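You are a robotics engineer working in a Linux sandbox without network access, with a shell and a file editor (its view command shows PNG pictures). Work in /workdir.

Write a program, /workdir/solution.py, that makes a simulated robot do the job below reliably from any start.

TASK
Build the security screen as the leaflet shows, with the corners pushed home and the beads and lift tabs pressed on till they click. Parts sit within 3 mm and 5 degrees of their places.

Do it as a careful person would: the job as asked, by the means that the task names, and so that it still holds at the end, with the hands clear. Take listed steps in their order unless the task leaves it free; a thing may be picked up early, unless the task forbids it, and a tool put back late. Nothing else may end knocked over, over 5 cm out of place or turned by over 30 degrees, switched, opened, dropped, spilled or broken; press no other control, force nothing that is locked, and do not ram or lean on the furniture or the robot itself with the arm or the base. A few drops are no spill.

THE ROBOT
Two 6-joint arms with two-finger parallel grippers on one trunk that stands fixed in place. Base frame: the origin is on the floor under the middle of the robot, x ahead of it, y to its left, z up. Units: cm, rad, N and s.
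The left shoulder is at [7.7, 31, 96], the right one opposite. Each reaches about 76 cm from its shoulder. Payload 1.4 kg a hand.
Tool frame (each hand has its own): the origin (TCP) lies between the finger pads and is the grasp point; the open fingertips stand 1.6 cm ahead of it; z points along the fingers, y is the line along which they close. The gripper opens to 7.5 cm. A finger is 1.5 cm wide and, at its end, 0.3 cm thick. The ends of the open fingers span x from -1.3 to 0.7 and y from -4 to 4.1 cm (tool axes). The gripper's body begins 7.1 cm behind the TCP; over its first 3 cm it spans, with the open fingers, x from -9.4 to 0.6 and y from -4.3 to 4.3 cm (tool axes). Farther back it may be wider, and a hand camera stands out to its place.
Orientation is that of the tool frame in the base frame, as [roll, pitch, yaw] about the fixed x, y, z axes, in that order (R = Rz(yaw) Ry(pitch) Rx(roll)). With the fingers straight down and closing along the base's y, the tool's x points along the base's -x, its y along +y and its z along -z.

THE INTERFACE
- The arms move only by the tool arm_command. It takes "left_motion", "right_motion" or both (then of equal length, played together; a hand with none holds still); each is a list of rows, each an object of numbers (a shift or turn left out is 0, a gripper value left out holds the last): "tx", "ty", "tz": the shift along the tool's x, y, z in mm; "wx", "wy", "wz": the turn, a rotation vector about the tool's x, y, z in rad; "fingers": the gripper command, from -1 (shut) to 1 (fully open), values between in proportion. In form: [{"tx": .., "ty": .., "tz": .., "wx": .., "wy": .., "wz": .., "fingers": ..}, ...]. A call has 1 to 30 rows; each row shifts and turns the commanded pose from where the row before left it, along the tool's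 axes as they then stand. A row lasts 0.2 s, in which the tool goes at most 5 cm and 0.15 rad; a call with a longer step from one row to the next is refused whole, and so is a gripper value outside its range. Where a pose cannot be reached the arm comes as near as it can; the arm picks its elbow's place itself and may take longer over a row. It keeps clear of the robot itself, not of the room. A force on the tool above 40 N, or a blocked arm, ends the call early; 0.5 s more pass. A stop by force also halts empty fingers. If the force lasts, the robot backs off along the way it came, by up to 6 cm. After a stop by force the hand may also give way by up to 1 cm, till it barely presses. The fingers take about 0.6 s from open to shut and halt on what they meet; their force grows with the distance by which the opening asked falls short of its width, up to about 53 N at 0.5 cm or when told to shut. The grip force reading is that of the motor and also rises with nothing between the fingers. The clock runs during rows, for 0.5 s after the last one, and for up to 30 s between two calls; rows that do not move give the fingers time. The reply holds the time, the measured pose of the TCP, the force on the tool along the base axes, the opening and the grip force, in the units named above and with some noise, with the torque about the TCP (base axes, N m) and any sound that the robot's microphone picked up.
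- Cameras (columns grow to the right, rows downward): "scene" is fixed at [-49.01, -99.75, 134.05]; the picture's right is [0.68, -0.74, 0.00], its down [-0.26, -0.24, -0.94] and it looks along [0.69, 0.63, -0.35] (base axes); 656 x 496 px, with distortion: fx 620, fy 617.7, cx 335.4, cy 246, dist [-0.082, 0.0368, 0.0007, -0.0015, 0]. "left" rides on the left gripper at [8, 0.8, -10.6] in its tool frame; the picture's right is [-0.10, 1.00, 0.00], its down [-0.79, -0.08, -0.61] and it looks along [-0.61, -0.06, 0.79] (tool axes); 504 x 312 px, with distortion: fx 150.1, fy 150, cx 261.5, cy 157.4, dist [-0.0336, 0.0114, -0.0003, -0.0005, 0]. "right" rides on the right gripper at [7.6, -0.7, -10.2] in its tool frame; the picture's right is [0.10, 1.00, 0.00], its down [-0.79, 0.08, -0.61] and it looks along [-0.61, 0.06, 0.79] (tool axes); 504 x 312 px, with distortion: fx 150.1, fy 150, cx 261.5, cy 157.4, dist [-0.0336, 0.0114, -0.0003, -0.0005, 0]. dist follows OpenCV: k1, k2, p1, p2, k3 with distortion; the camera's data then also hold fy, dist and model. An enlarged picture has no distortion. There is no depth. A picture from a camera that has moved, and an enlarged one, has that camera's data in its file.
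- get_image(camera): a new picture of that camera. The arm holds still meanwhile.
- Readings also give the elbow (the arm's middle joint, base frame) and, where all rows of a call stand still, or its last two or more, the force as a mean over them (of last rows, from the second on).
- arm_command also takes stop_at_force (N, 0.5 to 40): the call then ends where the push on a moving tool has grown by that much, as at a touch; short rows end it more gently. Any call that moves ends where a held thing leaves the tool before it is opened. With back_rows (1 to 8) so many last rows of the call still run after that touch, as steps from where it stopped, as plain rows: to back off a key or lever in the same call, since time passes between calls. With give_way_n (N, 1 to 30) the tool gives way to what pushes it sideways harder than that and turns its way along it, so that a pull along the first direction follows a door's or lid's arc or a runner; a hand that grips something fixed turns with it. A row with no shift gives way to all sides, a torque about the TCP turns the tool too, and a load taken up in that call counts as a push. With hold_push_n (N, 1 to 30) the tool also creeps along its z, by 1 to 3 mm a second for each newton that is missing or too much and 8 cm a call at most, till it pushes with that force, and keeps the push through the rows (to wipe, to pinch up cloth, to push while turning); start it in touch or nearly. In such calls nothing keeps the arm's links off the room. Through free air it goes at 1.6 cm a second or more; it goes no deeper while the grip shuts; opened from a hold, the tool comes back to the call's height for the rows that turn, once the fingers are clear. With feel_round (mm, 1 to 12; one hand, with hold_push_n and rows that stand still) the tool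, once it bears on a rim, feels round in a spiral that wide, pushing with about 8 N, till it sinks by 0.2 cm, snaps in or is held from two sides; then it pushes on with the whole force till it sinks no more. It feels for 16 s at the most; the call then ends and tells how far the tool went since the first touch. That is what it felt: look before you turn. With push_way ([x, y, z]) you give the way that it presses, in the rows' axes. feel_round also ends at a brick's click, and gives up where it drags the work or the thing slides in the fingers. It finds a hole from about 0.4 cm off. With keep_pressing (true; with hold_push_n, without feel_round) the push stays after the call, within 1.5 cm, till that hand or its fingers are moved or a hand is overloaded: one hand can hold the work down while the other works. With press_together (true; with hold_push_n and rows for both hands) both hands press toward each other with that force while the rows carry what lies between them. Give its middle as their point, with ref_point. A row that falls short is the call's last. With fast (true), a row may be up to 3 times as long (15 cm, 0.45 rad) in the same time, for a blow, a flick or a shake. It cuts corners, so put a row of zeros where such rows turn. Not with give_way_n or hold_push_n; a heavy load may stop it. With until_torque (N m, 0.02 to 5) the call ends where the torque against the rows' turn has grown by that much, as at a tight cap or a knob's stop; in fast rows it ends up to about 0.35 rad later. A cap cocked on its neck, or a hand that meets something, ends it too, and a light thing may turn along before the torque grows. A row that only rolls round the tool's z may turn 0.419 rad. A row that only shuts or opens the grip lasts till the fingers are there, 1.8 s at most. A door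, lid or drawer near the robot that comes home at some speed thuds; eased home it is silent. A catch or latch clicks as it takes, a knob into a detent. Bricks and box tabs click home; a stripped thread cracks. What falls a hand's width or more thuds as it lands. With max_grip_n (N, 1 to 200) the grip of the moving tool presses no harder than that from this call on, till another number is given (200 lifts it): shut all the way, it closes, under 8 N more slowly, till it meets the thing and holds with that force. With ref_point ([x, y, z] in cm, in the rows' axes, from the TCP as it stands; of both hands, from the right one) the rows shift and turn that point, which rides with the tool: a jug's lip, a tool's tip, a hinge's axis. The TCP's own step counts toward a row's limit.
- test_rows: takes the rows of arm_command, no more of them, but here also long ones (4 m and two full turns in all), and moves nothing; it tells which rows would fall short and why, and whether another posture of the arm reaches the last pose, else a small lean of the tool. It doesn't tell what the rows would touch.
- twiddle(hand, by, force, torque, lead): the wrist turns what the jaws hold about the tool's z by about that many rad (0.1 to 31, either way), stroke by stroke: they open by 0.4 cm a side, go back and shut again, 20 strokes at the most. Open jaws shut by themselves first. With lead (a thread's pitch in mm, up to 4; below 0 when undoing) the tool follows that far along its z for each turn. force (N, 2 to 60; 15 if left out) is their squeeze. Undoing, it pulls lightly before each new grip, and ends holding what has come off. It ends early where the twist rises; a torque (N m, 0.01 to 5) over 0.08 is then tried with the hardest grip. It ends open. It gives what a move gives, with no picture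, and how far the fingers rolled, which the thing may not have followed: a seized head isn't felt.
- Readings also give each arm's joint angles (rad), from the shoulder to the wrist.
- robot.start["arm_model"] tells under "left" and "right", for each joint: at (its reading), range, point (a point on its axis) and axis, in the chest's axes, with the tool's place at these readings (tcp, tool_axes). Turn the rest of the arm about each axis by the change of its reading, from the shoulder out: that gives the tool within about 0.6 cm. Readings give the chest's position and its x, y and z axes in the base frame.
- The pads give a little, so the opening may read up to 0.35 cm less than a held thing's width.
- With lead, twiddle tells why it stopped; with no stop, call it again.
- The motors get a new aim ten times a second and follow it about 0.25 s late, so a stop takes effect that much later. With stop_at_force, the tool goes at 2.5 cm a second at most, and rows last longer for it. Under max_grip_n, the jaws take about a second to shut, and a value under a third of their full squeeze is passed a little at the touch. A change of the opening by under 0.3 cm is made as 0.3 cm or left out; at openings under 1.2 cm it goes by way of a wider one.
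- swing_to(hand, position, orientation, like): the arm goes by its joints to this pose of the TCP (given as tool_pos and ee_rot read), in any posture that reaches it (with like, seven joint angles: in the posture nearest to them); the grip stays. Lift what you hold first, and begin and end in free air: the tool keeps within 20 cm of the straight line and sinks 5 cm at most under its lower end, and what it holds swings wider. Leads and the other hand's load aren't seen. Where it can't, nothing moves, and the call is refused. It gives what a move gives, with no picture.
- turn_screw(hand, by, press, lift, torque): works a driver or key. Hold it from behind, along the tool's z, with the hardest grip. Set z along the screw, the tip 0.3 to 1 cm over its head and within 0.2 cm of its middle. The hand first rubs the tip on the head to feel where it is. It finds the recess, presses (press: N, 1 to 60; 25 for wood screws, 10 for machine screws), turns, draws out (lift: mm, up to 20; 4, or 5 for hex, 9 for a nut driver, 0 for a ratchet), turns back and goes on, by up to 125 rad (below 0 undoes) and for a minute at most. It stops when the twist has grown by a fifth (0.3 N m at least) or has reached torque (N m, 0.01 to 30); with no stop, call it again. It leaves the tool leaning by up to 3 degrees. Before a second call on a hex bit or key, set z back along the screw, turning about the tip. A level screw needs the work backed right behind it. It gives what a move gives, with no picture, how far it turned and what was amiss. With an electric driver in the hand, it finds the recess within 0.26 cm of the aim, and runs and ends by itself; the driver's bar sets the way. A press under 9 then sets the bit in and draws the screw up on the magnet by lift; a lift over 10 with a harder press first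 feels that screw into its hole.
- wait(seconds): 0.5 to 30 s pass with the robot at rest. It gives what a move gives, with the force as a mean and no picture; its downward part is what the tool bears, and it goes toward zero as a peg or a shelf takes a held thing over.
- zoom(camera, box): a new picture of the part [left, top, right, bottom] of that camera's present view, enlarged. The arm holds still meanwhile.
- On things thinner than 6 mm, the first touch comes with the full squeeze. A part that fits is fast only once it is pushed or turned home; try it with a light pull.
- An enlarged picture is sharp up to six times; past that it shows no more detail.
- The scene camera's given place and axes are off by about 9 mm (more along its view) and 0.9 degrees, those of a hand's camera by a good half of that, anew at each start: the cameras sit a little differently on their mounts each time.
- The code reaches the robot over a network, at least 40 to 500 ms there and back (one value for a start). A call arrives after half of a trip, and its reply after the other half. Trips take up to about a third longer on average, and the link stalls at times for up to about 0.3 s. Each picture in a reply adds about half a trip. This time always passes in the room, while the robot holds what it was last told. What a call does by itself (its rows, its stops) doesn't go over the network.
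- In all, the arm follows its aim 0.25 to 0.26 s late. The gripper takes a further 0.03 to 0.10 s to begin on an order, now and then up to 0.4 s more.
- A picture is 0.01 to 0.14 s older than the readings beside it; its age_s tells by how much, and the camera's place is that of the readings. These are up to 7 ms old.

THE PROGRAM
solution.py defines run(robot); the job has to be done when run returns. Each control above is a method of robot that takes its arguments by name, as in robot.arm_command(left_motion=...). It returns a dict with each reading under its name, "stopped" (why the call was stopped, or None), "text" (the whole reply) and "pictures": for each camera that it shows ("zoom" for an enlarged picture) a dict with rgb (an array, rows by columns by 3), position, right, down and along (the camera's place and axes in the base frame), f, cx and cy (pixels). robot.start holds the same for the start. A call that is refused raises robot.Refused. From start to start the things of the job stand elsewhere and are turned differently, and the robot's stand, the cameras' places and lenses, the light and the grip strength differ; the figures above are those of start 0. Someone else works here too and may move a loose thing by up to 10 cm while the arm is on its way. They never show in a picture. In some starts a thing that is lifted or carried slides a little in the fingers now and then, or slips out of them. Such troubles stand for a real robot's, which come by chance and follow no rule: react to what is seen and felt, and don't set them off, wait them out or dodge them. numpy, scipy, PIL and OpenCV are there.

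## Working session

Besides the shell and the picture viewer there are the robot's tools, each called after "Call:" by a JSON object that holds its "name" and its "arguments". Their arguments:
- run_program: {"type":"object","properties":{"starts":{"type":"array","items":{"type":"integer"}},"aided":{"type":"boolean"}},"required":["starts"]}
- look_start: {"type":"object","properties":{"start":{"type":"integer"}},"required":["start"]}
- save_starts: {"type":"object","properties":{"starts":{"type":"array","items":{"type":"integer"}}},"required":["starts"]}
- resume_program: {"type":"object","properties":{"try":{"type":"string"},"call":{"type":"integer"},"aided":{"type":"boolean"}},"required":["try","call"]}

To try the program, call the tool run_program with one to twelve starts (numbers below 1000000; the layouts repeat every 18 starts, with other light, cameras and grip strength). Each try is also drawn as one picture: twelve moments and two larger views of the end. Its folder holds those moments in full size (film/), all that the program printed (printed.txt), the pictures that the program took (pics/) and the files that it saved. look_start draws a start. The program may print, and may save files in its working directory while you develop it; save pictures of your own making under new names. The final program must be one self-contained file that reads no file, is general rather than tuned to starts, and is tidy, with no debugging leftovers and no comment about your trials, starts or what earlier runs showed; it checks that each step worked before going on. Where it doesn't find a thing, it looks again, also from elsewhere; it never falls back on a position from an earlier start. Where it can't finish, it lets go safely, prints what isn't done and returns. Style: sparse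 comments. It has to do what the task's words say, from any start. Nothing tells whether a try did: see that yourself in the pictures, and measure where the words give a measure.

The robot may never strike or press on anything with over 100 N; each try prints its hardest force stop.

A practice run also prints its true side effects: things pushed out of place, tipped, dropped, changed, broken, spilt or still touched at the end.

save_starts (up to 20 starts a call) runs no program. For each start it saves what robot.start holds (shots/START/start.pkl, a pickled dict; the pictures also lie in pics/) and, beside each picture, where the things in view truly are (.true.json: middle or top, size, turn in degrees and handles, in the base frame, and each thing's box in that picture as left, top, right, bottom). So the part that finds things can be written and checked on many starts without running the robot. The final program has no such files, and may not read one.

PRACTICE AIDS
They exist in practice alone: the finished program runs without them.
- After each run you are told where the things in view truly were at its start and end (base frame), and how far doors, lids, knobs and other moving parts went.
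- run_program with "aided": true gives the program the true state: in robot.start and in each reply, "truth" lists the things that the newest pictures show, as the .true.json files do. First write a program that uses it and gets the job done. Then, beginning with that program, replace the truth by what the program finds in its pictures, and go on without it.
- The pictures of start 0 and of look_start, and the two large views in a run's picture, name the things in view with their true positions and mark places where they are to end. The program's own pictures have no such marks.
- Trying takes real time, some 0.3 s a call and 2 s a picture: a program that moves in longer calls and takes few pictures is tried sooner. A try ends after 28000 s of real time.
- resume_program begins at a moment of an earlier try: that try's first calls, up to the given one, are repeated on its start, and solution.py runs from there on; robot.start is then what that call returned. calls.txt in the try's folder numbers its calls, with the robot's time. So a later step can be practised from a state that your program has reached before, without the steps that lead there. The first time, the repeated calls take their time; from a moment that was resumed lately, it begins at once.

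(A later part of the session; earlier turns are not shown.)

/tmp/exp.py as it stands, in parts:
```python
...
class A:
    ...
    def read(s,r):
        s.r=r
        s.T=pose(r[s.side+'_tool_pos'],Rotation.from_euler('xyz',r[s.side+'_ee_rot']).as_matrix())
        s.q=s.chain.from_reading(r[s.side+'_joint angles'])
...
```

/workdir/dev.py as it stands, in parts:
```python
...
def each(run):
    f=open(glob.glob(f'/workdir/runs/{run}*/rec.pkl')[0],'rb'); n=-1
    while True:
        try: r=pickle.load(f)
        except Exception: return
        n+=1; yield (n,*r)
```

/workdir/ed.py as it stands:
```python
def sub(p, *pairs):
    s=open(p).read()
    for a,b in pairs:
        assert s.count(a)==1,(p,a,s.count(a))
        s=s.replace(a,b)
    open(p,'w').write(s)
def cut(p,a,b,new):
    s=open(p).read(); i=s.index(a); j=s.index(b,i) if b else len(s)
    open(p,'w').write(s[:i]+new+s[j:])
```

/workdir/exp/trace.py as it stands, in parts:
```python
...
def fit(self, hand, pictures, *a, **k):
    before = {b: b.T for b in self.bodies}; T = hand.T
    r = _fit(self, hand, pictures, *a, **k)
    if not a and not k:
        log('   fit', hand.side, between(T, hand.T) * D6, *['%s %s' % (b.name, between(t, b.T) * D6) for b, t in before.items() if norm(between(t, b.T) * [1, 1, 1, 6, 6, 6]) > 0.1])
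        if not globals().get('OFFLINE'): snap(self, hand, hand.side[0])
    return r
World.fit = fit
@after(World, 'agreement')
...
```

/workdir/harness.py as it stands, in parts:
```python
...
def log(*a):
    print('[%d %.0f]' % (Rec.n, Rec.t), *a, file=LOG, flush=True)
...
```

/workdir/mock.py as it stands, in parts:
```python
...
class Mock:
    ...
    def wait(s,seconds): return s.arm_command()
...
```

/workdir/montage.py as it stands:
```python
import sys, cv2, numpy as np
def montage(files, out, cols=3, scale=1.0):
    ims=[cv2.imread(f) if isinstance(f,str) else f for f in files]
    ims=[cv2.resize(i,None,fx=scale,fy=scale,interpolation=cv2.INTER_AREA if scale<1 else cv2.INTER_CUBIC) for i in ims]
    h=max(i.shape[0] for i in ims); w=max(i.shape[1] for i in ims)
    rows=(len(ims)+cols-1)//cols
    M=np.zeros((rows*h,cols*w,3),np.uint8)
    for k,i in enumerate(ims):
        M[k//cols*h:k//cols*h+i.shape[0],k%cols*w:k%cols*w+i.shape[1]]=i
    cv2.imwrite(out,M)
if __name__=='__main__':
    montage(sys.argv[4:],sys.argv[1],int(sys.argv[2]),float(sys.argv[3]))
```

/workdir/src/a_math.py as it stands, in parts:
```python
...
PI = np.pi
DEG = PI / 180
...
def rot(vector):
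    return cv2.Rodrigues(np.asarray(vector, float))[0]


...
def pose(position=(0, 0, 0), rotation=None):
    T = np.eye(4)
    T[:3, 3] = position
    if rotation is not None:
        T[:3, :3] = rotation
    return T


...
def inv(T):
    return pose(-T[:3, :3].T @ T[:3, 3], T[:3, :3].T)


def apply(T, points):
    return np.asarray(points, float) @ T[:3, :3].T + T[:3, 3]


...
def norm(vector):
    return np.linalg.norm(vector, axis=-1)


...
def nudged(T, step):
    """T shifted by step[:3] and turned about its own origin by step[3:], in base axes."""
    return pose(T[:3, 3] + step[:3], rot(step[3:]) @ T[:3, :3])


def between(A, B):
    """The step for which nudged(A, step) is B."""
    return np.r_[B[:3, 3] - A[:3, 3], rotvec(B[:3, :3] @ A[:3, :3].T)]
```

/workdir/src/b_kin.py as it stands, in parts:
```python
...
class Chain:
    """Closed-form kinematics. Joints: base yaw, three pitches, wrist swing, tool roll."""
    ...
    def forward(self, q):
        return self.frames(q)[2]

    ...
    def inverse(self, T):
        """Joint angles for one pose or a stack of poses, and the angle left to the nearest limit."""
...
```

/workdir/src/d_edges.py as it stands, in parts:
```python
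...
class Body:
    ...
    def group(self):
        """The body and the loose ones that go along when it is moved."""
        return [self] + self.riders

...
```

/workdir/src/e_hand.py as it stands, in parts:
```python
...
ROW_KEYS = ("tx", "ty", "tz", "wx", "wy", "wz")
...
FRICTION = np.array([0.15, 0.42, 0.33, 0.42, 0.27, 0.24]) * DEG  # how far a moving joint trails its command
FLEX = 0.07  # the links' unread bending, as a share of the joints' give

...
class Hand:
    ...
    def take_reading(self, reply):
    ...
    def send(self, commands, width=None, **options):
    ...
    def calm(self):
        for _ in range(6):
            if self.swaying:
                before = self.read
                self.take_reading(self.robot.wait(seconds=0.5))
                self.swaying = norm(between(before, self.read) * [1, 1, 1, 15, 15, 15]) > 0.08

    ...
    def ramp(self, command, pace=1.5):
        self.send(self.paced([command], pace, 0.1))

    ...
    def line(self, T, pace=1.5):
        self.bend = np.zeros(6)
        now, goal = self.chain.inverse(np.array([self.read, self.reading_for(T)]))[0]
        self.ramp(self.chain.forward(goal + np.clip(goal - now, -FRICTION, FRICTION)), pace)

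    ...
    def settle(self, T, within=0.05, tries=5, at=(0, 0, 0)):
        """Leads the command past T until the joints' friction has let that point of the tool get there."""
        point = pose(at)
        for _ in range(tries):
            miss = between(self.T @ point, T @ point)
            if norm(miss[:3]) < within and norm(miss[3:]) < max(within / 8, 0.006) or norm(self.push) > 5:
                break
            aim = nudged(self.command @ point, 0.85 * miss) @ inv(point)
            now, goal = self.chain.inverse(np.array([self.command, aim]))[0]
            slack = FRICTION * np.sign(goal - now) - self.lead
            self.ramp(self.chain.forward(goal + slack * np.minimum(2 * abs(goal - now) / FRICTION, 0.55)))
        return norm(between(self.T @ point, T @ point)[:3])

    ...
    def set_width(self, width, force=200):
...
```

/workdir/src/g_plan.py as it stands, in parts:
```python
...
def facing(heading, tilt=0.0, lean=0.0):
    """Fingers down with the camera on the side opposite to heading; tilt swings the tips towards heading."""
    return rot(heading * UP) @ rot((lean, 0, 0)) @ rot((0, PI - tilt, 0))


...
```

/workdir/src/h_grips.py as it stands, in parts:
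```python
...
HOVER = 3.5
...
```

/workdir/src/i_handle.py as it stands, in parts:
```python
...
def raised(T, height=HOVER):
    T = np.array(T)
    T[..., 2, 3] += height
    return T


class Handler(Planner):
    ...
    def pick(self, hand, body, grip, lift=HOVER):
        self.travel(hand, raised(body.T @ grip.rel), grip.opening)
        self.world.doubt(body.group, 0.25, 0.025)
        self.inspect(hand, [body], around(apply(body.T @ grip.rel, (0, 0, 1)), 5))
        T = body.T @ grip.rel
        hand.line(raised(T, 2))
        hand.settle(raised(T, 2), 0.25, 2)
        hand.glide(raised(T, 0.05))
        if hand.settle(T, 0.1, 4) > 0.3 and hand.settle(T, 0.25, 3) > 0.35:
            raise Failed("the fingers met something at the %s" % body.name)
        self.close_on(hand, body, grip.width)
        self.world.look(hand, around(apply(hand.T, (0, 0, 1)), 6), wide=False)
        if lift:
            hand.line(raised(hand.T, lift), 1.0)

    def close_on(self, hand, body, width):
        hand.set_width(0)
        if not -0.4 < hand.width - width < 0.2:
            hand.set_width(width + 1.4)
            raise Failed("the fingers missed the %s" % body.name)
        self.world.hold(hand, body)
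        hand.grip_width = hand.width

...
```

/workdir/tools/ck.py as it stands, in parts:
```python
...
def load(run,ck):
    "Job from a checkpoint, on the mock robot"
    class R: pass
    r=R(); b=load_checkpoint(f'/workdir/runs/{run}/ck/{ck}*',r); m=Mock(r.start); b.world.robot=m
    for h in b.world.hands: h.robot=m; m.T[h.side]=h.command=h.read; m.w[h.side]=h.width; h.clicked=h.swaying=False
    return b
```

```bash
cd /workdir && cat > tools/fric3.py <<'E'
exec(open('/workdir/dev.py').read())
import re
S={}
for run in ['027_start%d'%s for s in range(49,55)]+[os.path.basename(p) for p in glob.glob('runs/026_*') if os.path.exists(p+'/rec.pkl')]:
    L=open(f'runs/{run}/log.txt').read().splitlines()
    segs=[];cur=None
    for l in L:
        m=re.match(r'\[\s*(\d+)',l)
        if not m: continue
        n=int(m.group(1))
        if ' hover ' in l and ('-1.60' in l): cur=[n,0]; k=0
        elif cur and ' settle' in l:
            k+=1
            if k==4: segs.append((cur[0],n)); cur=None
    ch=None; out=[]
    for n,name,k,r in each(run):
        if ch is None: ch=Chain(r['arm_model']['left'],np.array(r['chest position']))
        if 'left_tool_pos' not in r: continue
        T=pose(r['left_tool_pos'],Rotation.from_euler('xyz',r['left_ee_rot']).as_matrix())
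        s=[i for i,(a,b) in enumerate(segs) if a<n<=b]
        if s and name=='arm_command' and 'left_motion' in k:
            if len(out)<=s[0]: out.append([]); C=T0.copy(); out[-1].append((ch.inverse(C)[0],ch.inverse(T0)[0],0))
            for row in k['left_motion']: C=C@pose(np.array([row[x] for x in ROW_KEYS[:3]])/10,rot([row[x] for x in ROW_KEYS[3:]]))
            out[-1].append((ch.inverse(C)[0],ch.inverse(T)[0],r['time_s']))
        T0=T
    S[run]=out
pickle.dump(S,open('v/fric.pkl','wb'))
E
python3 tools/fric3.py; cat > tools/fric4.py <<'E'
import pickle,numpy as np
np.set_printoptions(precision=2,suppress=True,linewidth=170)
S=pickle.load(open('v/fric.pkl','rb'))
def res(segs,F,rho):
    R=[]
    for s in segs:
        c=np.degrees([x[0] for x in s]);q=np.degrees([x[1] for x in s]);h=np.zeros(6);r=[]
        for t in range(1,len(s)):
            h=np.clip(rho*h+c[t]-c[t-1],-F,F); r.append(q[t]-c[t]+h)
        r=np.array(r[1:]); R.append(r-r.mean(0))
    return R
Fs=np.arange(0,0.8,0.04)
for run,segs in S.items():
    if not segs: continue
    E=np.array([np.vstack(res(segs,F,1)).std(0) for F in Fs]); print(run,sum(map(len,segs)),Fs[E.argmin(0)],E.min(0))
al=[s for v in S.values() for s in v]
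for rho in (1,0.8,0.6,0.3,0):
    E=np.array([np.vstack(res(al,F,rho)).std(0) for F in Fs]); F=Fs[E.argmin(0)]; R=res(al,F,rho)
    print(rho,F,E.min(0),E[0],'ac',np.vstack([r[1:]*r[:-1] for r in R]).mean(0)/E.min(0)**2)
print(np.corrcoef(np.vstack(R).T))
E
python3 tools/fric4.py
```

```text
027_start49 86 [0.08 0.48 0.2  0.24 0.2  0.08] [0.09 0.1  0.2  0.18 0.11 0.11]
027_start50 82 [0.08 0.32 0.16 0.16 0.16 0.16] [0.09 0.11 0.18 0.19 0.12 0.14]
027_start51 73 [0.16 0.32 0.2  0.24 0.24 0.2 ] [0.1  0.12 0.19 0.22 0.1  0.13]
027_start52 63 [0.28 0.36 0.16 0.16 0.32 0.24] [0.11 0.1  0.21 0.22 0.11 0.13]
027_start53 98 [0.12 0.4  0.2  0.2  0.2  0.12] [0.12 0.11 0.2  0.2  0.14 0.12]
027_start54 89 [0.08 0.4  0.24 0.24 0.24 0.12] [0.12 0.14 0.2  0.2  0.11 0.11]
1 [0.08 0.4  0.2  0.2  0.24 0.12] [0.11 0.12 0.2  0.2  0.12 0.13] [0.13 0.31 0.26 0.27 0.2  0.17] ac [ 0.21  0.28  0.15  0.19 -0.22  0.13]
0.8 [0.08 0.44 0.2  0.2  0.2  0.12] [0.11 0.12 0.19 0.2  0.12 0.13] [0.13 0.31 0.26 0.27 0.2  0.17] ac [ 0.21  0.2   0.16  0.19 -0.03  0.13]
0.6 [0.08 0.4  0.2  0.2  0.2  0.12] [0.11 0.15 0.19 0.2  0.13 0.13] [0.13 0.31 0.26 0.27 0.2  0.17] ac [0.22 0.3  0.17 0.2  0.04 0.13]
0.3 [0.08 0.36 0.2  0.2  0.16 0.12] [0.11 0.18 0.19 0.2  0.14 0.13] [0.13 0.31 0.26 0.27 0.2  0.17] ac [0.24 0.43 0.19 0.21 0.27 0.16]
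0 [0.08 0.28 0.2  0.2  0.16 0.12] [0.11 0.21 0.19 0.2  0.15 0.14] [0.13 0.31 0.26 0.27 0.2  0.17] ac [0.26 0.51 0.22 0.22 0.31 0.19]
[[ 1.   -0.03 -0.02  0.03  0.48  0.43]
 [-0.03  1.   -0.45  0.3  -0.04 -0.01]
 [-0.02 -0.45  1.   -0.71 -0.04 -0.  ]
 [ 0.03  0.3  -0.71  1.    0.   -0.04]
 [ 0.48 -0.04 -0.04  0.    1.    0.27]
 [ 0.43 -0.01 -0.   -0.04  0.27  1.  ]]
```

```bash
cd /workdir && cat > tools/fric5.py <<'E'
exec(open('/workdir/dev.py').read())
np.set_printoptions(precision=2,suppress=True,linewidth=170,sign=' ',floatmode='fixed')
for run in sys.argv[1:]:
    A=[];Z=[];W=[];mount=None;prev=None
    for n,name,k,r in each(run):
        if 'left_tool_pos' in r:
            T=pose(r['left_tool_pos'],Rotation.from_euler('xyz',r['left_ee_rot']).as_matrix())
            if mount is None:
                p=r['pictures']['left']; mount=apply(inv(T),p['position'])
            elif name=='arm_command' and 'left_motion' in k:
                size=sum(norm([row[x] for x in ROW_KEYS[:3]]) for row in k['left_motion'])/10
                if size<1e-6 and T[2,3]>77.5: Z.append(T[:3,3]-T0[:3,3])
                prev=size
            elif name=='wait' and prev is not None: W.append(T[:3,3]-T0[:3,3]); prev=-1
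            else: prev=None
            T0=T
        elif name=='zoom' and k['camera']=='left' and prev is not None and 0<prev<0.8 and T0[2,3]>77.5:
            p=r['pictures']['zoom']; A.append(p['position']-apply(T0,mount))
    print(run,'zoom',len(A),np.std(A,0),'zero',len(Z),np.std(Z,0),'wait',len(W),np.std(W,0))
E
python3 tools/fric5.py 027_start49 027_start53; grep -n "def look" -A32 src/f_world.py
```

```text
027_start49 zoom 52 [ 0.08  0.07  0.02] zero 6 [ 0.01  0.03  0.03] wait 159 [ 0.04  0.03  0.03]
027_start53 zoom 66 [ 0.04  0.05  0.03] zero 5 [ 0.04  0.01  0.02] wait 200 [ 0.04  0.04  0.03]
149:    def look(self, hand, *subjects, wide=True):
150-        hand.calm()
151-        self.pictures = [self.shoot(hand, points) for points in [None] * wide + list(subjects)]
152-        if self.bodies:
153-            self.fit(hand, self.pictures)
154-
155-    def age(self):
156-        """The arms' unexplained slack fades as they move."""
157-        for hand in self.hands:
158-            keep = np.exp(-norm(hand.q - hand.looked_from) / 0.5)
159-            index = np.arange(len(self.cov))[hand.slot][SLACK]
160-            self.cov[index] *= keep
161-            self.cov[:, index] *= keep
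162-            self.cov[index, index] += (1.02 - keep ** 2) * ARM_SPREAD[SLACK] ** 2
163-            hand.error[SLACK] *= keep
164-            hand.looked_from = hand.q
165-            hand.update()
166-
167-    def jacobian(self, hand, matches, sensitivity):
168-        J = np.zeros((len(matches.point), len(self.cov)))
169-        J[:, hand.slot] = -matches.twist_gain(ORIGIN) @ sensitivity[hand][1]
170-        for index in np.unique(matches.owner):
171-            body, rows = matches.bodies[index], matches.owner == index
172-            body = body.parent if body.fast else body
173-            if body.slot:
174-                J[rows, body.slot] = matches.twist_gain(body.T)[rows] @ np.kron(np.eye(2), body.T[:3, :3])
175-            if body.parent:
176-                J[rows, body.parent.slot] += matches.twist_gain(ORIGIN)[rows] @ sensitivity[body.parent][0]
177-        return J
178-
179-    def fit(self, hand, pictures, bodies=None, screens=None):
180-        self.age()
181-        bodies = self.bodies if bodies is None else bodies
```

```bash
cd /workdir && cat build.sh; cat > exp/jit.py <<'E'
def run(robot):
    import pickle
    hand = Hand(robot, 'left'); rng = np.random.default_rng(0); out = []
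    hand.line(pose((38, 35, 92), facing(PI - 0.01, 0) if False else facing(0, 0.1))); hand.line(pose((38, 35, 84), facing(0, 0.1)))
    hand.calm(); home = hand.command
    for mode in range(4):
        for i in range(30):
            goal = nudged(home, rng.normal(0, 1, 6) * [0.2, 0.2, 0.2, 0.005, 0.005, 0.005])
            step = between(hand.command, goal)
            rows = [[goal], [goal] * 5, [nudged(hand.command, step * k / 5) for k in range(1, 6)], [nudged(hand.command, step * k) for k in (0.3, 0.7, 1, 1)]][mode]
            hand.send(rows); q = [hand.chain.inverse(hand.read)[0]]; P = [hand.read[:3, 3]]
            for w in range(3 if mode == 0 else 1):
                hand.take_reading(robot.wait(seconds=0.5)); q.append(hand.chain.inverse(hand.read)[0]); P.append(hand.read[:3, 3])
            out.append((mode, hand.chain.inverse(goal)[0], q, P))
    pickle.dump(out, open('jit.pkl', 'wb'))
E
./build.sh exp/jit.py
```

```text
#!/bin/bash
# usage: build.sh [extra files...]   (no args: the final program)
cd /workdir && cat src/*.py "$@" > solution.py
```

Call:
{"name": "run_program", "arguments": {"starts": [53,50], "aided": true}}

```text
start 53: the program ran to its end; ended at 369 s after 303 calls; force stops 0; side effects: none; picture: runs/028_start53/film.png
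truly, at the start (base frame, cm): studded bottom rail middle [27.3, -7.1, 74.9], turned 92.0 degrees; plain top rail middle [35.2, 45.2, 74.7], turned 123.0 degrees; security mesh panel middle [44.1, -47.4, 82.9], turned -6.0 degrees; short screen rail middle [64.0, 35.9, 74.7], turned -10.0 degrees; short screen rail middle [50.4, 12.0, 74.7], turned 107.0 degrees; screen corner stake middle [23.0, 15.4, 74.7], turned 122.0 degrees; screen corner stake middle [29.3, 26.3, 74.7], turned 19.0 degrees; screen corner stake middle [41.3, 10.8, 74.7], turned 128.0 degrees; screen corner stake middle [50.5, 26.0, 74.7], turned -153.0 degrees; short clamping bead middle [48.6, -12.5, 74.6], turned -70.0 degrees; short clamping bead middle [37.3, -27.3, 74.6], turned -31.0 degrees; long clamping bead middle [42.9, -39.4, 74.6], turned 8.0 degrees; long clamping bead middle [24.4, -34.9, 74.6], turned 86.0 degrees; lift tab middle [35.5, -2.4, 74.8], turned 10.0 degrees; lift tab middle [35.0, -19.0, 74.8], turned 77.0 degrees; leaflet middle [68.2, -6.4, 87.3], turned -86.0 degrees
truly, at the end (base frame, cm): studded bottom rail middle [27.3, -7.1, 74.9], turned 92.0 degrees; plain top rail middle [35.2, 45.2, 74.7], turned 123.0 degrees; security mesh panel middle [44.1, -47.4, 82.9], turned -6.0 degrees; short screen rail middle [64.0, 35.9, 74.7], turned -10.0 degrees; short screen rail middle [50.4, 12.0, 74.7], turned 107.0 degrees; screen corner stake middle [23.0, 15.4, 74.7], turned 122.0 degrees; screen corner stake middle [29.3, 26.3, 74.7], turned 19.0 degrees; screen corner stake middle [41.3, 10.8, 74.7], turned 128.0 degrees; screen corner stake middle [50.5, 26.0, 74.7], turned -153.0 degrees; short clamping bead middle [48.6, -12.5, 74.6], turned -70.0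 degrees; short clamping bead middle [37.3, -27.3, 74.6], turned -31.0 degrees; long clamping bead middle [42.9, -39.4, 74.6], turned 8.0 degrees; long clamping bead middle [24.4, -34.9, 74.6], turned 86.0 degrees; lift tab middle [35.5, -2.4, 74.8], turned 10.0 degrees; lift tab middle [35.0, -19.0, 74.8], turned 77.0 degrees; leaflet middle [68.2, -6.4, 87.3], turned -86.0 degrees

start 50: the program ran to its end; ended at 400 s after 304 calls; force stops 0; side effects: none; picture: runs/028_start50/film.png
truly, at the start (base frame, cm): studded bottom rail middle [44.4, 0.7, 74.9], turned -88.0 degrees; plain top rail middle [62.5, 22.0, 74.7], turned 0.0 degrees; security mesh panel middle [55.2, -37.9, 82.9], turned 8.0 degrees; short screen rail middle [48.0, 35.6, 74.7], turned 2.0 degrees; short screen rail middle [73.0, 36.3, 74.7], turned 42.0 degrees; screen corner stake middle [61.4, 7.5, 74.7], turned 138.0 degrees; screen corner stake middle [43.2, 20.0, 74.7], turned 135.0 degrees; screen corner stake middle [43.1, 42.2, 74.7], turned 93.0 degrees; screen corner stake middle [35.3, 33.1, 74.7], turned -25.0 degrees; short clamping bead middle [40.0, -17.3, 74.6], turned 162.0 degrees; short clamping bead middle [61.1, -15.8, 74.6], turned 19.0 degrees; long clamping bead middle [52.7, -31.3, 74.6], turned -4.0 degrees; long clamping bead middle [63.5, -6.9, 74.6], turned -179.0 degrees; lift tab middle [53.6, 7.3, 74.8], turned -82.0 degrees; lift tab middle [32.8, -32.1, 74.8], turned -131.0 degrees; slotted mesh stand middle [55.2, -38.1, 75.6], turned -82.0 degrees
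truly, at the end (base frame, cm): studded bottom rail middle [44.4, 0.7, 74.9], turned -88.0 degrees; plain top rail middle [62.5, 22.0, 74.7], turned 0.0 degrees; security mesh panel middle [55.2, -37.9, 82.9], turned 8.0 degrees; short screen rail middle [48.0, 35.6, 74.7], turned 2.0 degrees; short screen rail middle [73.0, 36.3, 74.7], turned 42.0 degrees; screen corner stake middle [61.4, 7.5, 74.7], turned 138.0 degrees; screen corner stake middle [43.2, 20.0, 74.7], turned 135.0 degrees; screen corner stake middle [43.1, 42.2, 74.7], turned 93.0 degrees; screen corner stake middle [35.3, 33.1, 74.7], turned -25.0 degrees; short clamping bead middle [40.0, -17.3, 74.6], turned 162.0 degrees; short clamping bead middle [61.1, -15.8, 74.6], turned 19.0 degrees; long clamping bead middle [52.7, -31.3, 74.6], turned -4.0 degrees; long clamping bead middle [63.5, -6.9, 74.6], turned -179.0 degrees; lift tab middle [53.6, 7.3, 74.8], turned -82.0 degrees; lift tab middle [32.8, -32.1, 74.8], turned -131.0 degrees; slotted mesh stand middle [55.2, -38.1, 75.6], turned -82.0 degrees
```

```bash
cd /workdir && python3 - <<'E'
import pickle,numpy as np
np.set_printoptions(precision=3,suppress=True,linewidth=170)
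Fs=np.arange(0,0.8,0.02)
for s in (53,50):
    out=pickle.load(open(f'runs/028_start{s}/jit.pkl','rb'))
    for mode in range(4):
        o=[x for x in out if x[0]==mode]; c=np.degrees([x[1] for x in o]); Q=np.degrees([x[2] for x in o]); P=np.array([x[3] for x in o])
        for w in (0,-1):
            E=[]
            for F in Fs:
                h=np.zeros(6);r=[]
                for t in range(1,len(o)):
                    h=np.clip(h+c[t]-c[t-1],-F,F); r.append(Q[t,w]-c[t]+h)
                E.append(np.std(r[2:],0))
            E=np.array(E); print(s,mode,w,Fs[E.argmin(0)],E.min(0), np.diff(P,axis=1).std(0).ravel() if w else '')
E
```

```text
53 0 0 [0.1  0.32 0.24 0.18 0.16 0.12] [0.1   0.105 0.206 0.213 0.11  0.099] 
53 0 -1 [0.1  0.34 0.22 0.2  0.16 0.12] [0.096 0.111 0.17  0.198 0.108 0.091] [0.033 0.032 0.017 0.006 0.009 0.006 0.005 0.01  0.003]
53 1 0 [0.22 0.3  0.24 0.28 0.16 0.16] [0.134 0.182 0.257 0.18  0.107 0.112] 
53 1 -1 [0.16 0.28 0.24 0.26 0.16 0.16] [0.136 0.174 0.258 0.19  0.109 0.113] [0.005 0.004 0.006]
53 2 0 [0.14 0.26 0.3  0.28 0.2  0.18] [0.104 0.202 0.254 0.249 0.072 0.177] 
53 2 -1 [0.14 0.26 0.3  0.28 0.2  0.16] [0.113 0.19  0.219 0.248 0.064 0.178] [0.022 0.027 0.027]
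53 3 0 [0.14 0.3  0.24 0.18 0.18 0.18] [0.101 0.128 0.216 0.18  0.111 0.145] 
53 3 -1 [0.14 0.3  0.22 0.16 0.18 0.18] [0.099 0.126 0.227 0.182 0.111 0.137] [0.009 0.014 0.008]
50 0 0 [0.18 0.38 0.2  0.22 0.14 0.12] [0.105 0.117 0.17  0.158 0.125 0.127] 
50 0 -1 [0.1  0.38 0.2  0.24 0.16 0.08] [0.067 0.116 0.175 0.173 0.111 0.125] [0.013 0.037 0.018 0.004 0.005 0.003 0.005 0.004 0.002]
50 1 0 [0.24 0.34 0.28 0.18 0.36 0.4 ] [0.108 0.121 0.191 0.21  0.164 0.144] 
50 1 -1 [0.24 0.32 0.28 0.18 0.36 0.4 ] [0.109 0.125 0.195 0.218 0.165 0.146] [0.007 0.004 0.004]
50 2 0 [0.14 0.36 0.28 0.32 0.18 0.24] [0.115 0.136 0.161 0.174 0.106 0.136] 
50 2 -1 [0.14 0.36 0.28 0.32 0.18 0.22] [0.113 0.137 0.155 0.18  0.111 0.142] [0.008 0.008 0.013]
50 3 0 [0.14 0.3  0.18 0.14 0.18 0.26] [0.102 0.14  0.204 0.208 0.125 0.149] 
50 3 -1 [0.14 0.3  0.18 0.16 0.2  0.28] [0.091 0.139 0.195 0.195 0.114 0.135] [0.007 0.011 0.008]
```

```bash
cd /workdir && python3 - <<'E'
import pickle,numpy as np,cv2
F=np.array([0.14,0.33,0.23,0.22,0.17,0.18])
im=np.full((800,1600,3),255,np.uint8)
for k,s in enumerate((53,50)):
    o=pickle.load(open(f'runs/028_start{s}/jit.pkl','rb'))
    c=np.degrees([x[1] for x in o]); Q=np.degrees([x[2][-1] for x in o]); h=np.zeros(6); r=[]
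    for t in range(1,len(o)):
        h=np.clip(h+c[t]-c[t-1],-F,F); r.append(Q[t]-c[t]+h)
    r=np.array(r); r-=r.mean(0); q=Q[1:]-Q.mean(0)
    print([(np.round((r[d:]*r[:-d]).mean(0)/r.var(0),2)) for d in (1,2,4)])
    for j in range(4):
        for t in range(len(r)):
            col=(255,0,0) if c[t+1,j]>c[t,j] else (0,0,255)
            cv2.circle(im,(int(200+400*j+q[t,j]/abs(q[:,j]).max()*190),int(100+400*k-r[t,j]*150)),2,col,-1)
            cv2.circle(im,(int(10+400*j+t*3),int(300+400*k-r[t,j]*150)),2,col,-1)
cv2.imwrite('v/a.png',im)
E
```

```text
[array([0.42, 0.74, 0.44, 0.44, 0.44, 0.44]), array([0.1 , 0.54, 0.2 , 0.18, 0.18, 0.2 ]), array([-0.01,  0.34, -0.04, -0.04,  0.18,  0.14])]
[array([0.36, 0.43, 0.36, 0.36, 0.4 , 0.39]), array([0.36, 0.17, 0.21, 0.26, 0.22, 0.31]), array([0.16, 0.11, 0.27, 0.32, 0.11, 0.27])]
```

View /workdir/v/a.png

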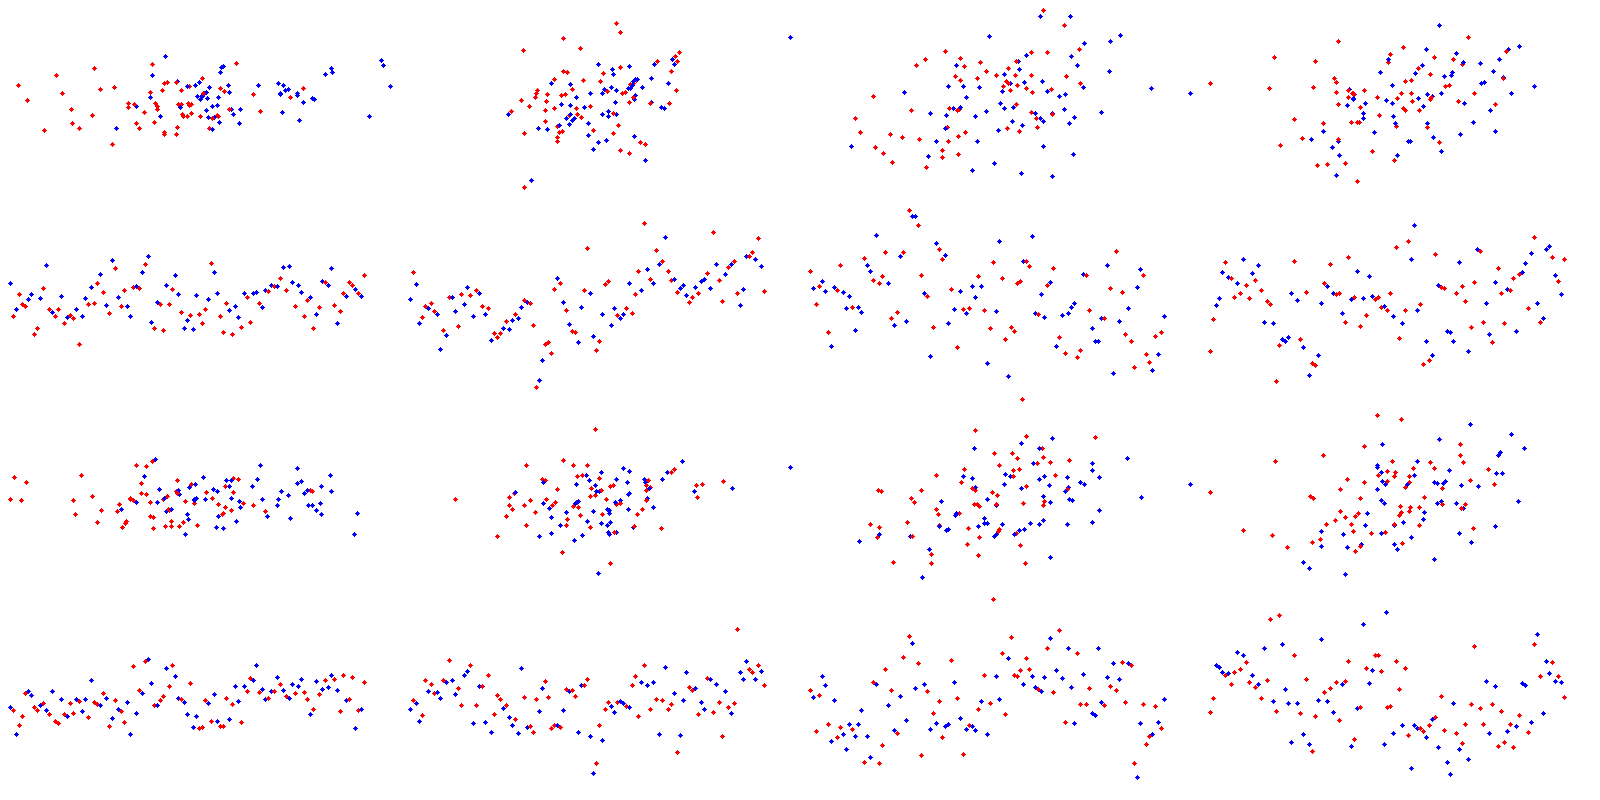

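```bash
cd /workdir && cat > tools/sim_settle.py <<'E'
exec(open('/workdir/dev.py').read())
np.set_printoptions(precision=3,suppress=True,linewidth=170)
n,name,k,r=next(each('027_start53')); ch=Chain(r['arm_model']['left'],np.array(r['chest position']))
q0=ch.inverse(pose((38,35,79),facing(0,0.1)))[0]
J=np.array([between(ch.forward(q0),ch.forward(q0+e*1e-5))/1e-5 for e in np.eye(6)]).T; Ji=np.linalg.inv(J)
Fs=np.array([0.11,0.38,0.21,0.21,0.2,0.14])*DEG; sig=np.array([0.11,0.12,0.2,0.2,0.12,0.13])*DEG
C=np.eye(6)
for a,b,v in((0,4,.48),(0,5,.43),(4,5,.27),(1,2,-.45),(1,3,.3),(2,3,-.71)): C[a,b]=C[b,a]=v
L=np.linalg.cholesky(C)*sig[:,None]; rng=np.random.default_rng(0)
print('floor',np.sqrt(np.diag(J@L@L.T@J.T)))
def trial(gain,share,gl,k=2):
    h=Fs*rng.choice([-1,1],6); lead=np.sign(h)*FRICTION; nz=L@rng.normal(size=6); c=h+Ji@(rng.normal(size=6)*[.15,.15,.15,.003,.003,.003])
    def go(d,share):
        nonlocal h,lead,nz,c
        d=Ji@d; d=d+(FRICTION*np.sign(d)-lead)*np.minimum(k*abs(d)/FRICTION,share)
        c=c+d; h=np.clip(h+d,-Fs,Fs); lead=np.clip(lead+d,-FRICTION,FRICTION); nz=0.35*nz+0.93*L@rng.normal(size=6)
    for t in range(5):
        m=-J@(c-h+nz)
        if norm(m[:3])<0.08 and norm(m[3:])<0.01: break
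        go(gain(norm(m[:3]))*m,share)
    a=J@(c-h+nz); goal=np.array([0,0,-0.6,0,0,0]); go(goal-a*gl[0],share*gl[1]); return [t,norm(a[:3]),*(J@(c-h+nz)-goal)[:3]]
SH=np.array([0.7,0.9,0.6,0.5,0.7,0.6])
for nm,g,s,gl,k in (('old',lambda m:0.85,0.55,(1,0),2),('old+gl',lambda m:0.85,0.55,(1,1),2),('new',lambda m:np.clip(0.5+m,0.6,0.85),SH,(1,1),2),('g.5',lambda m:np.clip(0.3+m,0.4,0.85),SH,(1,1),2),('g.5 .55',lambda m:np.clip(0.3+m,0.4,0.85),0.55,(1,1),2),('g.5 half',lambda m:np.clip(0.3+m,0.4,0.85),SH,(0.5,1),2),('k1',lambda m:np.clip(0.5+m,0.6,0.85),SH,(0.5,1),1),('k1 .8',lambda m:np.clip(0.4+m,0.5,0.85),0.75,(1,1),1.3)):
    R=np.array([trial(g,s,gl,k) for _ in range(3000)]); print(nm,R[:,0].mean().round(2),np.percentile(R[:,1],[50,90]),R[:,2:].mean(0),R[:,2:].std(0))
E
python3 tools/sim_settle.py
```

```text
floor [0.092 0.06  0.069 0.002 0.003 0.002]
old 3.0 [0.072 0.183] [0.139 0.018 0.254] [0.171 0.075 0.184]
old+gl 3.02 [0.071 0.18 ] [0.072 0.01  0.085] [0.117 0.068 0.104]
new 2.83 [0.07  0.166] [0.006 0.001 0.005] [0.108 0.067 0.079]
g.5 3.05 [0.071 0.172] [0.009 0.002 0.005] [0.109 0.067 0.078]
g.5 .55 3.12 [0.071 0.175] [0.073 0.009 0.088] [0.118 0.068 0.102]
g.5 half 3.06 [0.071 0.165] [0.009 0.004 0.005] [0.104 0.064 0.073]
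k1 2.95 [0.071 0.183] [0.011 0.001 0.006] [0.103 0.068 0.075]
k1 .8 3.08 [0.073 0.191] [0.042 0.004 0.02 ] [0.116 0.069 0.085]
```

```bash
cd /workdir && grep -n "glide" src/*.py; sed -n 1,148p src/f_world.py
```

```text
src/e_hand.py:155:    def glide(self, T, pace=0.8):
src/i_handle.py:212:        hand.glide(raised(T, 0.05))
src/i_handle.py:243:        hand.glide(raised(T, 0.05))
src/l_mesh.py:132:            hand.glide(T, 0.5)
src/m_trim.py:37:        hand.glide(T, 0.5)
src/m_trim.py:55:                hand.glide(self.over_seat(seat, (0, 0.05, 0.5)), 0.3)
src/m_trim.py:130:            hand.glide(T, 0.2)

# ---------------------------------------------------------------- what is known about the bench

def resting(body, T, level=TOP):
    """The pose in which a body let go at T comes to lie at that level."""
    axis = np.argmax(abs(T[2, :3]))
    up = T[:3, axis] * np.sign(T[2, axis])
    R = rot(unit(np.cross(up, UP)) * np.arccos(min(up[2], 1))) @ T[:3, :3]
    position = apply(T, body.shape.middle) - R @ body.shape.middle
    return pose((*position[:2], level - (body.shape.points @ R[2]).min()), R)


class World:
    """One Gaussian estimate of both arms' errors and of every body's pose, corrected by each picture."""

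    def __init__(self, robot):
        self.robot = robot
        self.hands = self.left, self.right = Hand(robot, "left"), Hand(robot, "right")
        size = len(ARM_SPREAD)
        self.left.slot, self.right.slot = slice(0, size), slice(size, 2 * size)
        # In the middle posture the joints' offsets turn the tool, but don't shift it.
        spread = np.diag(ARM_SPREAD)
        spread[BASE, OFFSET] = -self.left.chain.jacobian(MID_POSTURE)[:3] * ARM_SPREAD[OFFSET]
        self.cov = np.kron(np.eye(2), spread @ spread.T)
        self.bodies = []
        self.pictures = []
        self.leads = []

    def other(self, hand):
        return self.right if hand is self.left else self.left

    def named(self, *names):
        return [b for b in self.bodies if b.name in names]

    def add(self, body):
        taken = {b.slot.start for b in self.bodies}
        start = next(index for index in itertools.count(self.right.slot.stop, 6) if index not in taken)
        body.slot = slice(start, start + 6)
        self.cov = np.pad(self.cov, (0, max(0, start + 6 - len(self.cov))))
        self.place(body, body.T)
        self.bodies.append(body)
        return body

    def spot(self, hand, bodies, shift, turn):
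        """Adds bodies that were placed by way of that hand's camera, and so share its errors."""
        for body in bodies:
            self.add(body)
        ray = bodies[0].T[:3, 3] - hand.camera[:3, 3]
        twist, link = np.diag([0, 0, 0, 0, 0, 1.0]), np.eye(len(self.cov))
        twist[:3] = (np.eye(3) - np.outer(ray, UP) / ray[2]) @ np.c_[np.eye(3), np.cross(np.eye(3), bodies[0].T[:3, 3]).T]
        twist = twist @ hand.sensitivity()[1]
        for body in bodies:
            link[body.slot, hand.slot] = np.kron(np.eye(2), body.T[:3, :3].T) @ twist
        self.cov = link @ self.cov @ link.T
        self.doubt(bodies, shift, turn)

    def forget(self, body):
        self.bodies.remove(body)
        self.leads.append((body.paint, body.middle))

    def doubt(self, bodies, shift, turn, lying=True):
        """Allows for the bodies having moved as one. Lying bodies can only slide and spin."""
        spread = np.diag([shift, shift, 0, 0, 0, turn] if lying else [shift] * 3 + [turn] * 3)
        centre = bodies[0].parent.T[:3, 3] if bodies[0].parent else np.mean([b.middle for b in bodies], axis=0)
        effect = np.zeros((len(self.cov), 6))
        for body in bodies:
            lever = np.eye(6)
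            lever[:3, 3:] = np.cross(np.eye(3), body.T[:3, 3] - centre).T
            effect[body.slot] = np.kron(np.eye(2), body.T[:3, :3].T) @ lever @ spread
        self.cov += effect @ effect.T

    def loosen(self, bodies, shift, turn):
        """Allows for loosely joined bodies having moved, together and each for itself."""
        for some in [bodies] + [[body] for body in bodies]:
            self.doubt(some, shift, turn)

    def tie(self, bodies, measure, wanted, spread):
        """Takes in that a measure of those bodies' poses has the wanted values, within that spread."""
        value = measure()
        J = np.zeros((len(value), len(self.cov)))
        for body in bodies:
            kept = body.rel
            for index, step in enumerate(1e-4 * np.eye(6), body.slot.start):
                body.rel = kept @ nudged(np.eye(4), step)
                J[:, index] = (measure() - value) / 1e-4
            body.rel = kept
        gain = self.cov @ J.T @ np.linalg.inv(J @ self.cov @ J.T + np.diag(spread) ** 2)
        self.cov -= gain @ J @ self.cov
        self.correct(self.state(), gain @ (wanted - value))

    def state(self):
        return [h.error.copy() for h in self.hands], [b.rel for b in self.bodies]

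    def correct(self, state, step):
        for hand, error in zip(self.hands, state[0]):
            hand.error = error + step[hand.slot]
            hand.update()
        for body, place in zip(self.bodies, state[1]):
            body.rel = place @ nudged(np.eye(4), step[body.slot])

    def saved(self):
        return self.bodies[:], self.state(), self.cov.copy()

    def restore(self, saved):
        self.bodies, self.cov = saved[0][:], saved[2].copy()
        self.correct(saved[1], np.zeros(len(self.cov)))

    def place(self, body, T, parent=None):
        body.rel, body.parent = T if parent is None else inv(parent.T) @ T, parent
        self.cov[body.slot], self.cov[:, body.slot] = 0, 0

    def hold(self, hand, body):
        hand.held = body
        for member in body.group:
            self.place(member, member.T, hand)
        self.loosen(body.group, 0.09, 0.015)

    def let_go(self, hand, level=TOP):
        body, hand.held = hand.held, None
        for member in body.group:
            self.place(member, resting(member, member.T, level))
        self.loosen(body.group, 0.15, 0.02)
        body.riders = []

    def screens(self, hand):
        other = self.other(hand)
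        return hand.covers + other.covers + [hand.palm, other.palm, other.boom]

    def shoot(self, hand, points=None, most=3.6):
        """A picture from the hand's camera, enlarged to show those points."""
        lens = self.robot.start["pictures"][hand.side]
        size = np.array(lens["rgb"].shape[1::-1], float)
        low, high = np.zeros(2), size
        if points is not None:
            local = apply(inv(hand.camera), points)
            xy = local[:, :2] / np.maximum(local[:, 2:], 1)
            square = np.minimum((xy ** 2).sum(1, keepdims=True), 3)
            bent = xy * (1 + lens["dist"][0] * square + lens["dist"][1] * square ** 2)
            pixels = np.clip(bent * lens["f"] + [lens["cx"], lens["cy"]], 0, size)
            span = size * np.clip(((np.ptp(pixels, axis=0) + 24) / size).max(), 1 / most, 1)
            low = np.clip((pixels.min(0) + pixels.max(0) - span) / 2, 0, size - span)
            high = low + span
        return self.zoom(hand, np.r_[low, high])

    def zoom(self, hand, corners):
        reply = self.robot.zoom(camera=hand.side, box=[int(round(v)) for v in corners])
        return Picture(reply["pictures"]["zoom"])
```

```bash
cd /workdir && python3 - <<'E'
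exec(open('ed.py').read())
sub('src/e_hand.py',
('FLEX = 0.07', 'SHORT_STEP = np.array([0.7, 0.9, 0.6, 0.5, 0.7, 0.6])  # the share of that which shows in short steps\nFLEX = 0.07'),
('''    def glide(self, T, pace=0.8):
        """Goes on in the same direction, with the lead that the command already has."""
        self.ramp(nudged(self.command, between(self.T, T)), pace)
''','''    def step(self, command, pace=1.5):
        """Goes to that command, and past it by the slack of the joints that turn back."""
        now, goal = self.chain.inverse(np.array([self.command, command]))[0]
        slack = FRICTION * np.sign(goal - now) - self.lead
        self.ramp(self.chain.forward(goal + slack * np.minimum(2 * abs(goal - now) / FRICTION, SHORT_STEP)), pace)

    def glide(self, T, pace=0.8):
        """Goes to T, keeping the lead that the command already has."""
        self.step(nudged(self.command, between(self.T, T)), pace)
'''),
('''            aim = nudged(self.command @ point, 0.85 * miss) @ inv(point)
            now, goal = self.chain.inverse(np.array([self.command, aim]))[0]
            slack = FRICTION * np.sign(goal - now) - self.lead
            self.ramp(self.chain.forward(goal + slack * np.minimum(2 * abs(goal - now) / FRICTION, 0.55)))
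''','''            self.step(nudged(self.command @ point, np.clip(0.5 + norm(miss[:3]), 0.6, 0.85) * miss) @ inv(point))
'''))
sub('src/i_handle.py',
('''        T = body.T @ grip.rel
        hand.line(raised(T, 2))
''','''        self.grasp(hand, body, grip, lift)

    def grasp(self, hand, body, grip, lift=HOVER):
        T = body.T @ grip.rel
        hand.line(raised(T, 2))
'''),
('''        hand.set_width(0)
        if not -0.4 < hand.width - width < 0.2:
''','''        T = hand.T
        try:
            hand.set_width(0)
        except Failed:
            hand.line(raised(T, 0.2), 0.4)
        if not -0.4 < hand.width - width < 0.2 or hand.out_of_step:
'''))
E
grep -n "out_of_step\|catch_up" src/*.py; grep -n "def travel" -A32 src/g_plan.py; tools/lg 027_start50 1330 1690 "STEP|FAILED|hover|press 28|press 3|pick|stand_up|agree tab|tab \[" 130 | head -70
```

```text
src/e_hand.py:37:        self.clicked, self.swaying, self.out_of_step = False, False, True
src/e_hand.py:119:                self.command, self.bend, self.out_of_step = self.read, np.zeros(6), True
src/e_hand.py:130:    def catch_up(self):
src/e_hand.py:134:        self.command = nudged(self.command, between(self.command, shown) * (1 if self.out_of_step else 0.4))
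src/e_hand.py:135:        self.out_of_step = False
src/g_plan.py:148:        if hand.out_of_step:
src/g_plan.py:149:            hand.catch_up()
src/g_plan.py:159:        hand.catch_up()
src/i_handle.py:229:        if not -0.4 < hand.width - width < 0.2 or hand.out_of_step:
145:    def travel(self, hand, goal, width=None, alone=False):
146-        """Moves through free air; the other arm makes way if it has to."""
147-        self.world.age()
148-        if hand.out_of_step:
149-            hand.catch_up()
150-        widest = max(hand.width, width or 0)
151-        path = self.route(hand, goal, widest)
152-        other = self.world.other(hand)
153-        if path is None and not other.held and not alone:
154-            self.park(other)
155-            path = self.route(hand, goal, widest)
156-        if path is None:
157-            raise Failed("no free way for the %s arm" % hand.side)
158-        hand.follow([*path[2:-2:3], goal], 4.8, width)
159-        hand.catch_up()
160-
161-    def rest(self, hand):
162-        heading = 1.15 * hand.out
163-        return pose(hand.chain.base + rot(heading * UP) @ (24, 0, 5), facing(heading, 0.25))
164-
165-    def park(self, hand):
166-        if norm(hand.T[:3, 3] - self.rest(hand)[:3, 3]) > 3:
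167-            self.travel(hand, self.rest(hand), alone=True)
168-
169-    def vantage(self, hand, points, shun=(), face=UP):
170-        """Moves to where the camera has a clear view of those points, away from the shunned camera places."""
171-        world, points = self.world, np.array(points)
172-        centre, lens = points.mean(0), inv(hand.T) @ hand.camera
173-        bearing = np.arctan2(*(centre - hand.chain.base)[1::-1])
174-        blinds = world.named("mesh", "leaflet") + world.screens(hand)[2:4] + world.screens(hand)[5:]
175-        choices = []
176-        for turn, slant, distance, aside, swing in itertools.product(
177-                (0, -0.5, 0.5, -1.1, 1.1, -1.6, 1.6), (0.1, 0.35, 0.6, 0.85, 1.0), (19, 24, 30, 38, 46, 54),
[1331 1433] === STEP 17 fit_tab ('left tab',) cpu 76
[1331 1433] stand_up <tab [53.3 7.3]>
[1331 1433] pick left <tab [53.3 7.3]> grip(w2.8 c0.7 at [-0. 1.1 1.4] tilt -62)
[1335 1438] agree tab 0.76 29
[1340 1443] fit left [-0.01 -0. -0.01 -0.01 -0.01 0. ] tab [0.12 0.02 -0.01 -0.01 -0.01 0.12]
[1345 1452] fit left [0.01 0.07 -0.04 0.03 -0.24 0.05] tab [0.06 0.1 -0.02 -0.09 -0.15 0.09]
[1345 1452] agree tab 0.82 18
[1353 1462] forget <tab [48.8 0.4]>
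[1357 1467] identify ['tab'] [48.35 0.29] -> [<tab [48.6 0.3]>]
[1357 1467] pick left <tab [48.6 0.3]> grip(w0.3 c0.1 at [-0.3 0. 2.8] tilt 14)
[1362 1473] fit left [-0.02 0.04 0. 0.07 0.09 0.15] tab [-0.1 0.08 0. 0. 0. 0.12]
[1362 1473] agree tab 0.77 31
[1370 1481] fit left [0.03 0. 0. -0.05 0.02 0.01] tab [0.33 -0.11 0. -0.05 0.02 -0.62]
[1376 1493] agree tab 0.78 14
[1376 1493] hover left tab [0.00,0.00,1.80] 0.15
[1380 1496] hover left tab [0.00,0.00,0.90] 0.06
[1390 1506] press 3.0 off [-0.04 -0.03 -0.07 -0.32 -0.07 0.07] push [-0.05 0.06 -1.74] w 0.27
[1397 1513] truth lift tab [31.3, 37.5, 76.4] -90.0 0 | mine [31.13 37.62 76.4 ] -90.5 0.0
[1397 1513] === STEP 18 fit_tab ('right tab',) cpu 80
[1397 1513] stand_up <tab [32.6 -32.1]>
[1397 1513] pick right <tab [32.6 -32.1]> grip(w2.8 c0.7 at [-0. 1.1 1.2] tilt -62)
[1402 1520] fit right [-0.01 -0.01 -0.01 0.06 -0.07 -0.1 ] tab [0.14 0.04 0. -0. 0. 0.45]
[1402 1520] agree tab 0.81 26
[1413 1534] agree tab 0.81 20
[1417 1539] forget <tab [32.7 -10.4]>
[1422 1549] identify ['tab'] [33.36 -11.33] -> [<tab [33. -11.2]>]
[1422 1549] pick left <tab [33. -11.2]> grip(w0.3 c0.0 at [0.1 -0. 2.8] tilt 7)
[1428 1565] fit left [-0.05 0.06 -0.01 0.43 0.02 -0.07] tab [-0.14 0.08 0. 0. 0. -0.19]
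[1428 1565] agree tab 0.76 30
[1435 1572] fit left [-0.05 -0.01 -0.05 -0.16 0.05 0.07] tab [0.05 -0.27 -0.05 -0.16 0.05 0.07]
[1440 1579] fit left [-0. -0.04 0.05 -0.15 0.1 -0.24] tab [0.04 -0.1 0.07 -0.16 -0. -0.52]
[1440 1579] agree tab 0.09 10
[1440 1579] fit left [-0. -0.01 0. -0. 0.03 -0.01] tab [0.01 0.17 -0.14 0.5 -0. -0.25]
[1440 1579] agree tab 0.09 10
[1440 1579] fit left [-0. -0.01 0. -0. 0.03 -0.01] tab [-0.11 -1.1 0.74 -3.31 1.79 -0.52]
[1440 1579] agree tab 0.80 6
[1440 1579] fit left [0. -0. 0. 0. 0.01 -0.01] tab [-0.01 0.06 0.09 0.23 1.3 -0.65]
[1440 1579] agree tab 0.86 6
[1440 1579] hover right tab [0.00,0.00,1.80] 0.15
[1444 1584] fit left [0.04 0.03 -0.02 0.01 -0.1 0.14] tab [0.07 -0.04 -0.14 -0.3 -1.36 0.91]
[1444 1584] hover right tab [0.00,0.00,0.90] 0.06
[1449 1588] fit left [-0.01 0.02 -0.01 0.05 0.04 0.06] tab [-0.04 0.02 -0.02 0.44 1.16 -0.81]
[1459 1598] press 3.0 off [-0.11 -0.05 0.49 -0.03 0.1 -0.03] push [1.89 0.69 -9.12] w 0.31
[1465 1604] press 28.0 off [-0.34 0.14 0.24 0.08 0.62 0.07] push [1.21 -0.11 -26.5 ] w 0.31
[1470 1608] agree tab 0.89 5
[1470 1608] hover right tab [0.00,0.00,1.80] 0.15
[1474 1611] hover right tab [0.00,0.00,0.90] 0.06
[1488 1625] press 3.0 off [-0.08 0.02 0.21 0.07 -0.06 0.01] push [0.59 0.07 -5.01] w 0.31
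[1494 1630] press 28.0 off [-0.16 0.11 0.11 0.31 0.27 -0.04] push [0.09 -1.11 -23.88] w 0.31
[1499 1635] agree tab 0.89 6
[1499 1635] hover right tab [0.15,0.00,1.80] 0.15
[1504 1639] hover right tab [0.15,0.00,0.90] 0.06
[1520 1654] press 3.0 off [0.14 -0.13 0.51 -0.14 -0.24 -0.11] push [1.06 0.67 -7.6 ] w 0.31
[1526 1660] press 28.0 off [-0.08 0.11 0.26 -0.04 0.22 0.21] push [0.16 0.04 -24.99] w 0.31
[1532 1665] agree tab 0.91 6
[1532 1665] hover right tab [-0.15,0.00,1.80] 0.15
[1536 1668] hover right tab [-0.15,0.00,0.90] 0.06
[1549 1680] press 3.0 off [0.02 -0.06 0.19 0.1 0.05 -0.05] push [0.71 0.45 -5.14] w 0.31
[1555 1686] press 28.0 off [-0.12 -0.05 0.12 0.07 0.14 -0.2 ] push [0.34 -0.16 -24.14] w 0.31
[1560 1690] agree tab 0.91 6
[1560 1690] hover right tab [0.00,0.15,1.80] 0.15
[1564 1693] hover right tab [0.00,0.15,0.90] 0.06
[1581 1710] press 3.0 off [-0.11 0.02 0.21 0.03 0.28 -0.07] push [0.91 0.11 -5.2 ] w 0.31
[1587 1715] press 28.0 off [-0.24 0.12 0.1 -0.06 0.33 0.11] push [0.72 -0.38 -24.37] w 0.31
[1592 1720] agree tab 0.91 6
[1592 1720] hover right tab [0.00,-0.15,1.80] 0.15
[1597 1724] hover right tab [0.00,-0.15,0.90] 0.06
[1612 1738] press 3.0 off [0.08 -0.07 0.16 -0.11 -0.13 0.01] push [0.45 0.06 -4.13] w 0.31
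[1618 1743] press 28.0 off [-0.13 0.02 0.03 -0.14 -0.08 -0.15] push [-0.36 -0.29 -22.4 ] w 0.31
[1623 1748] agree tab 0.91 6
```

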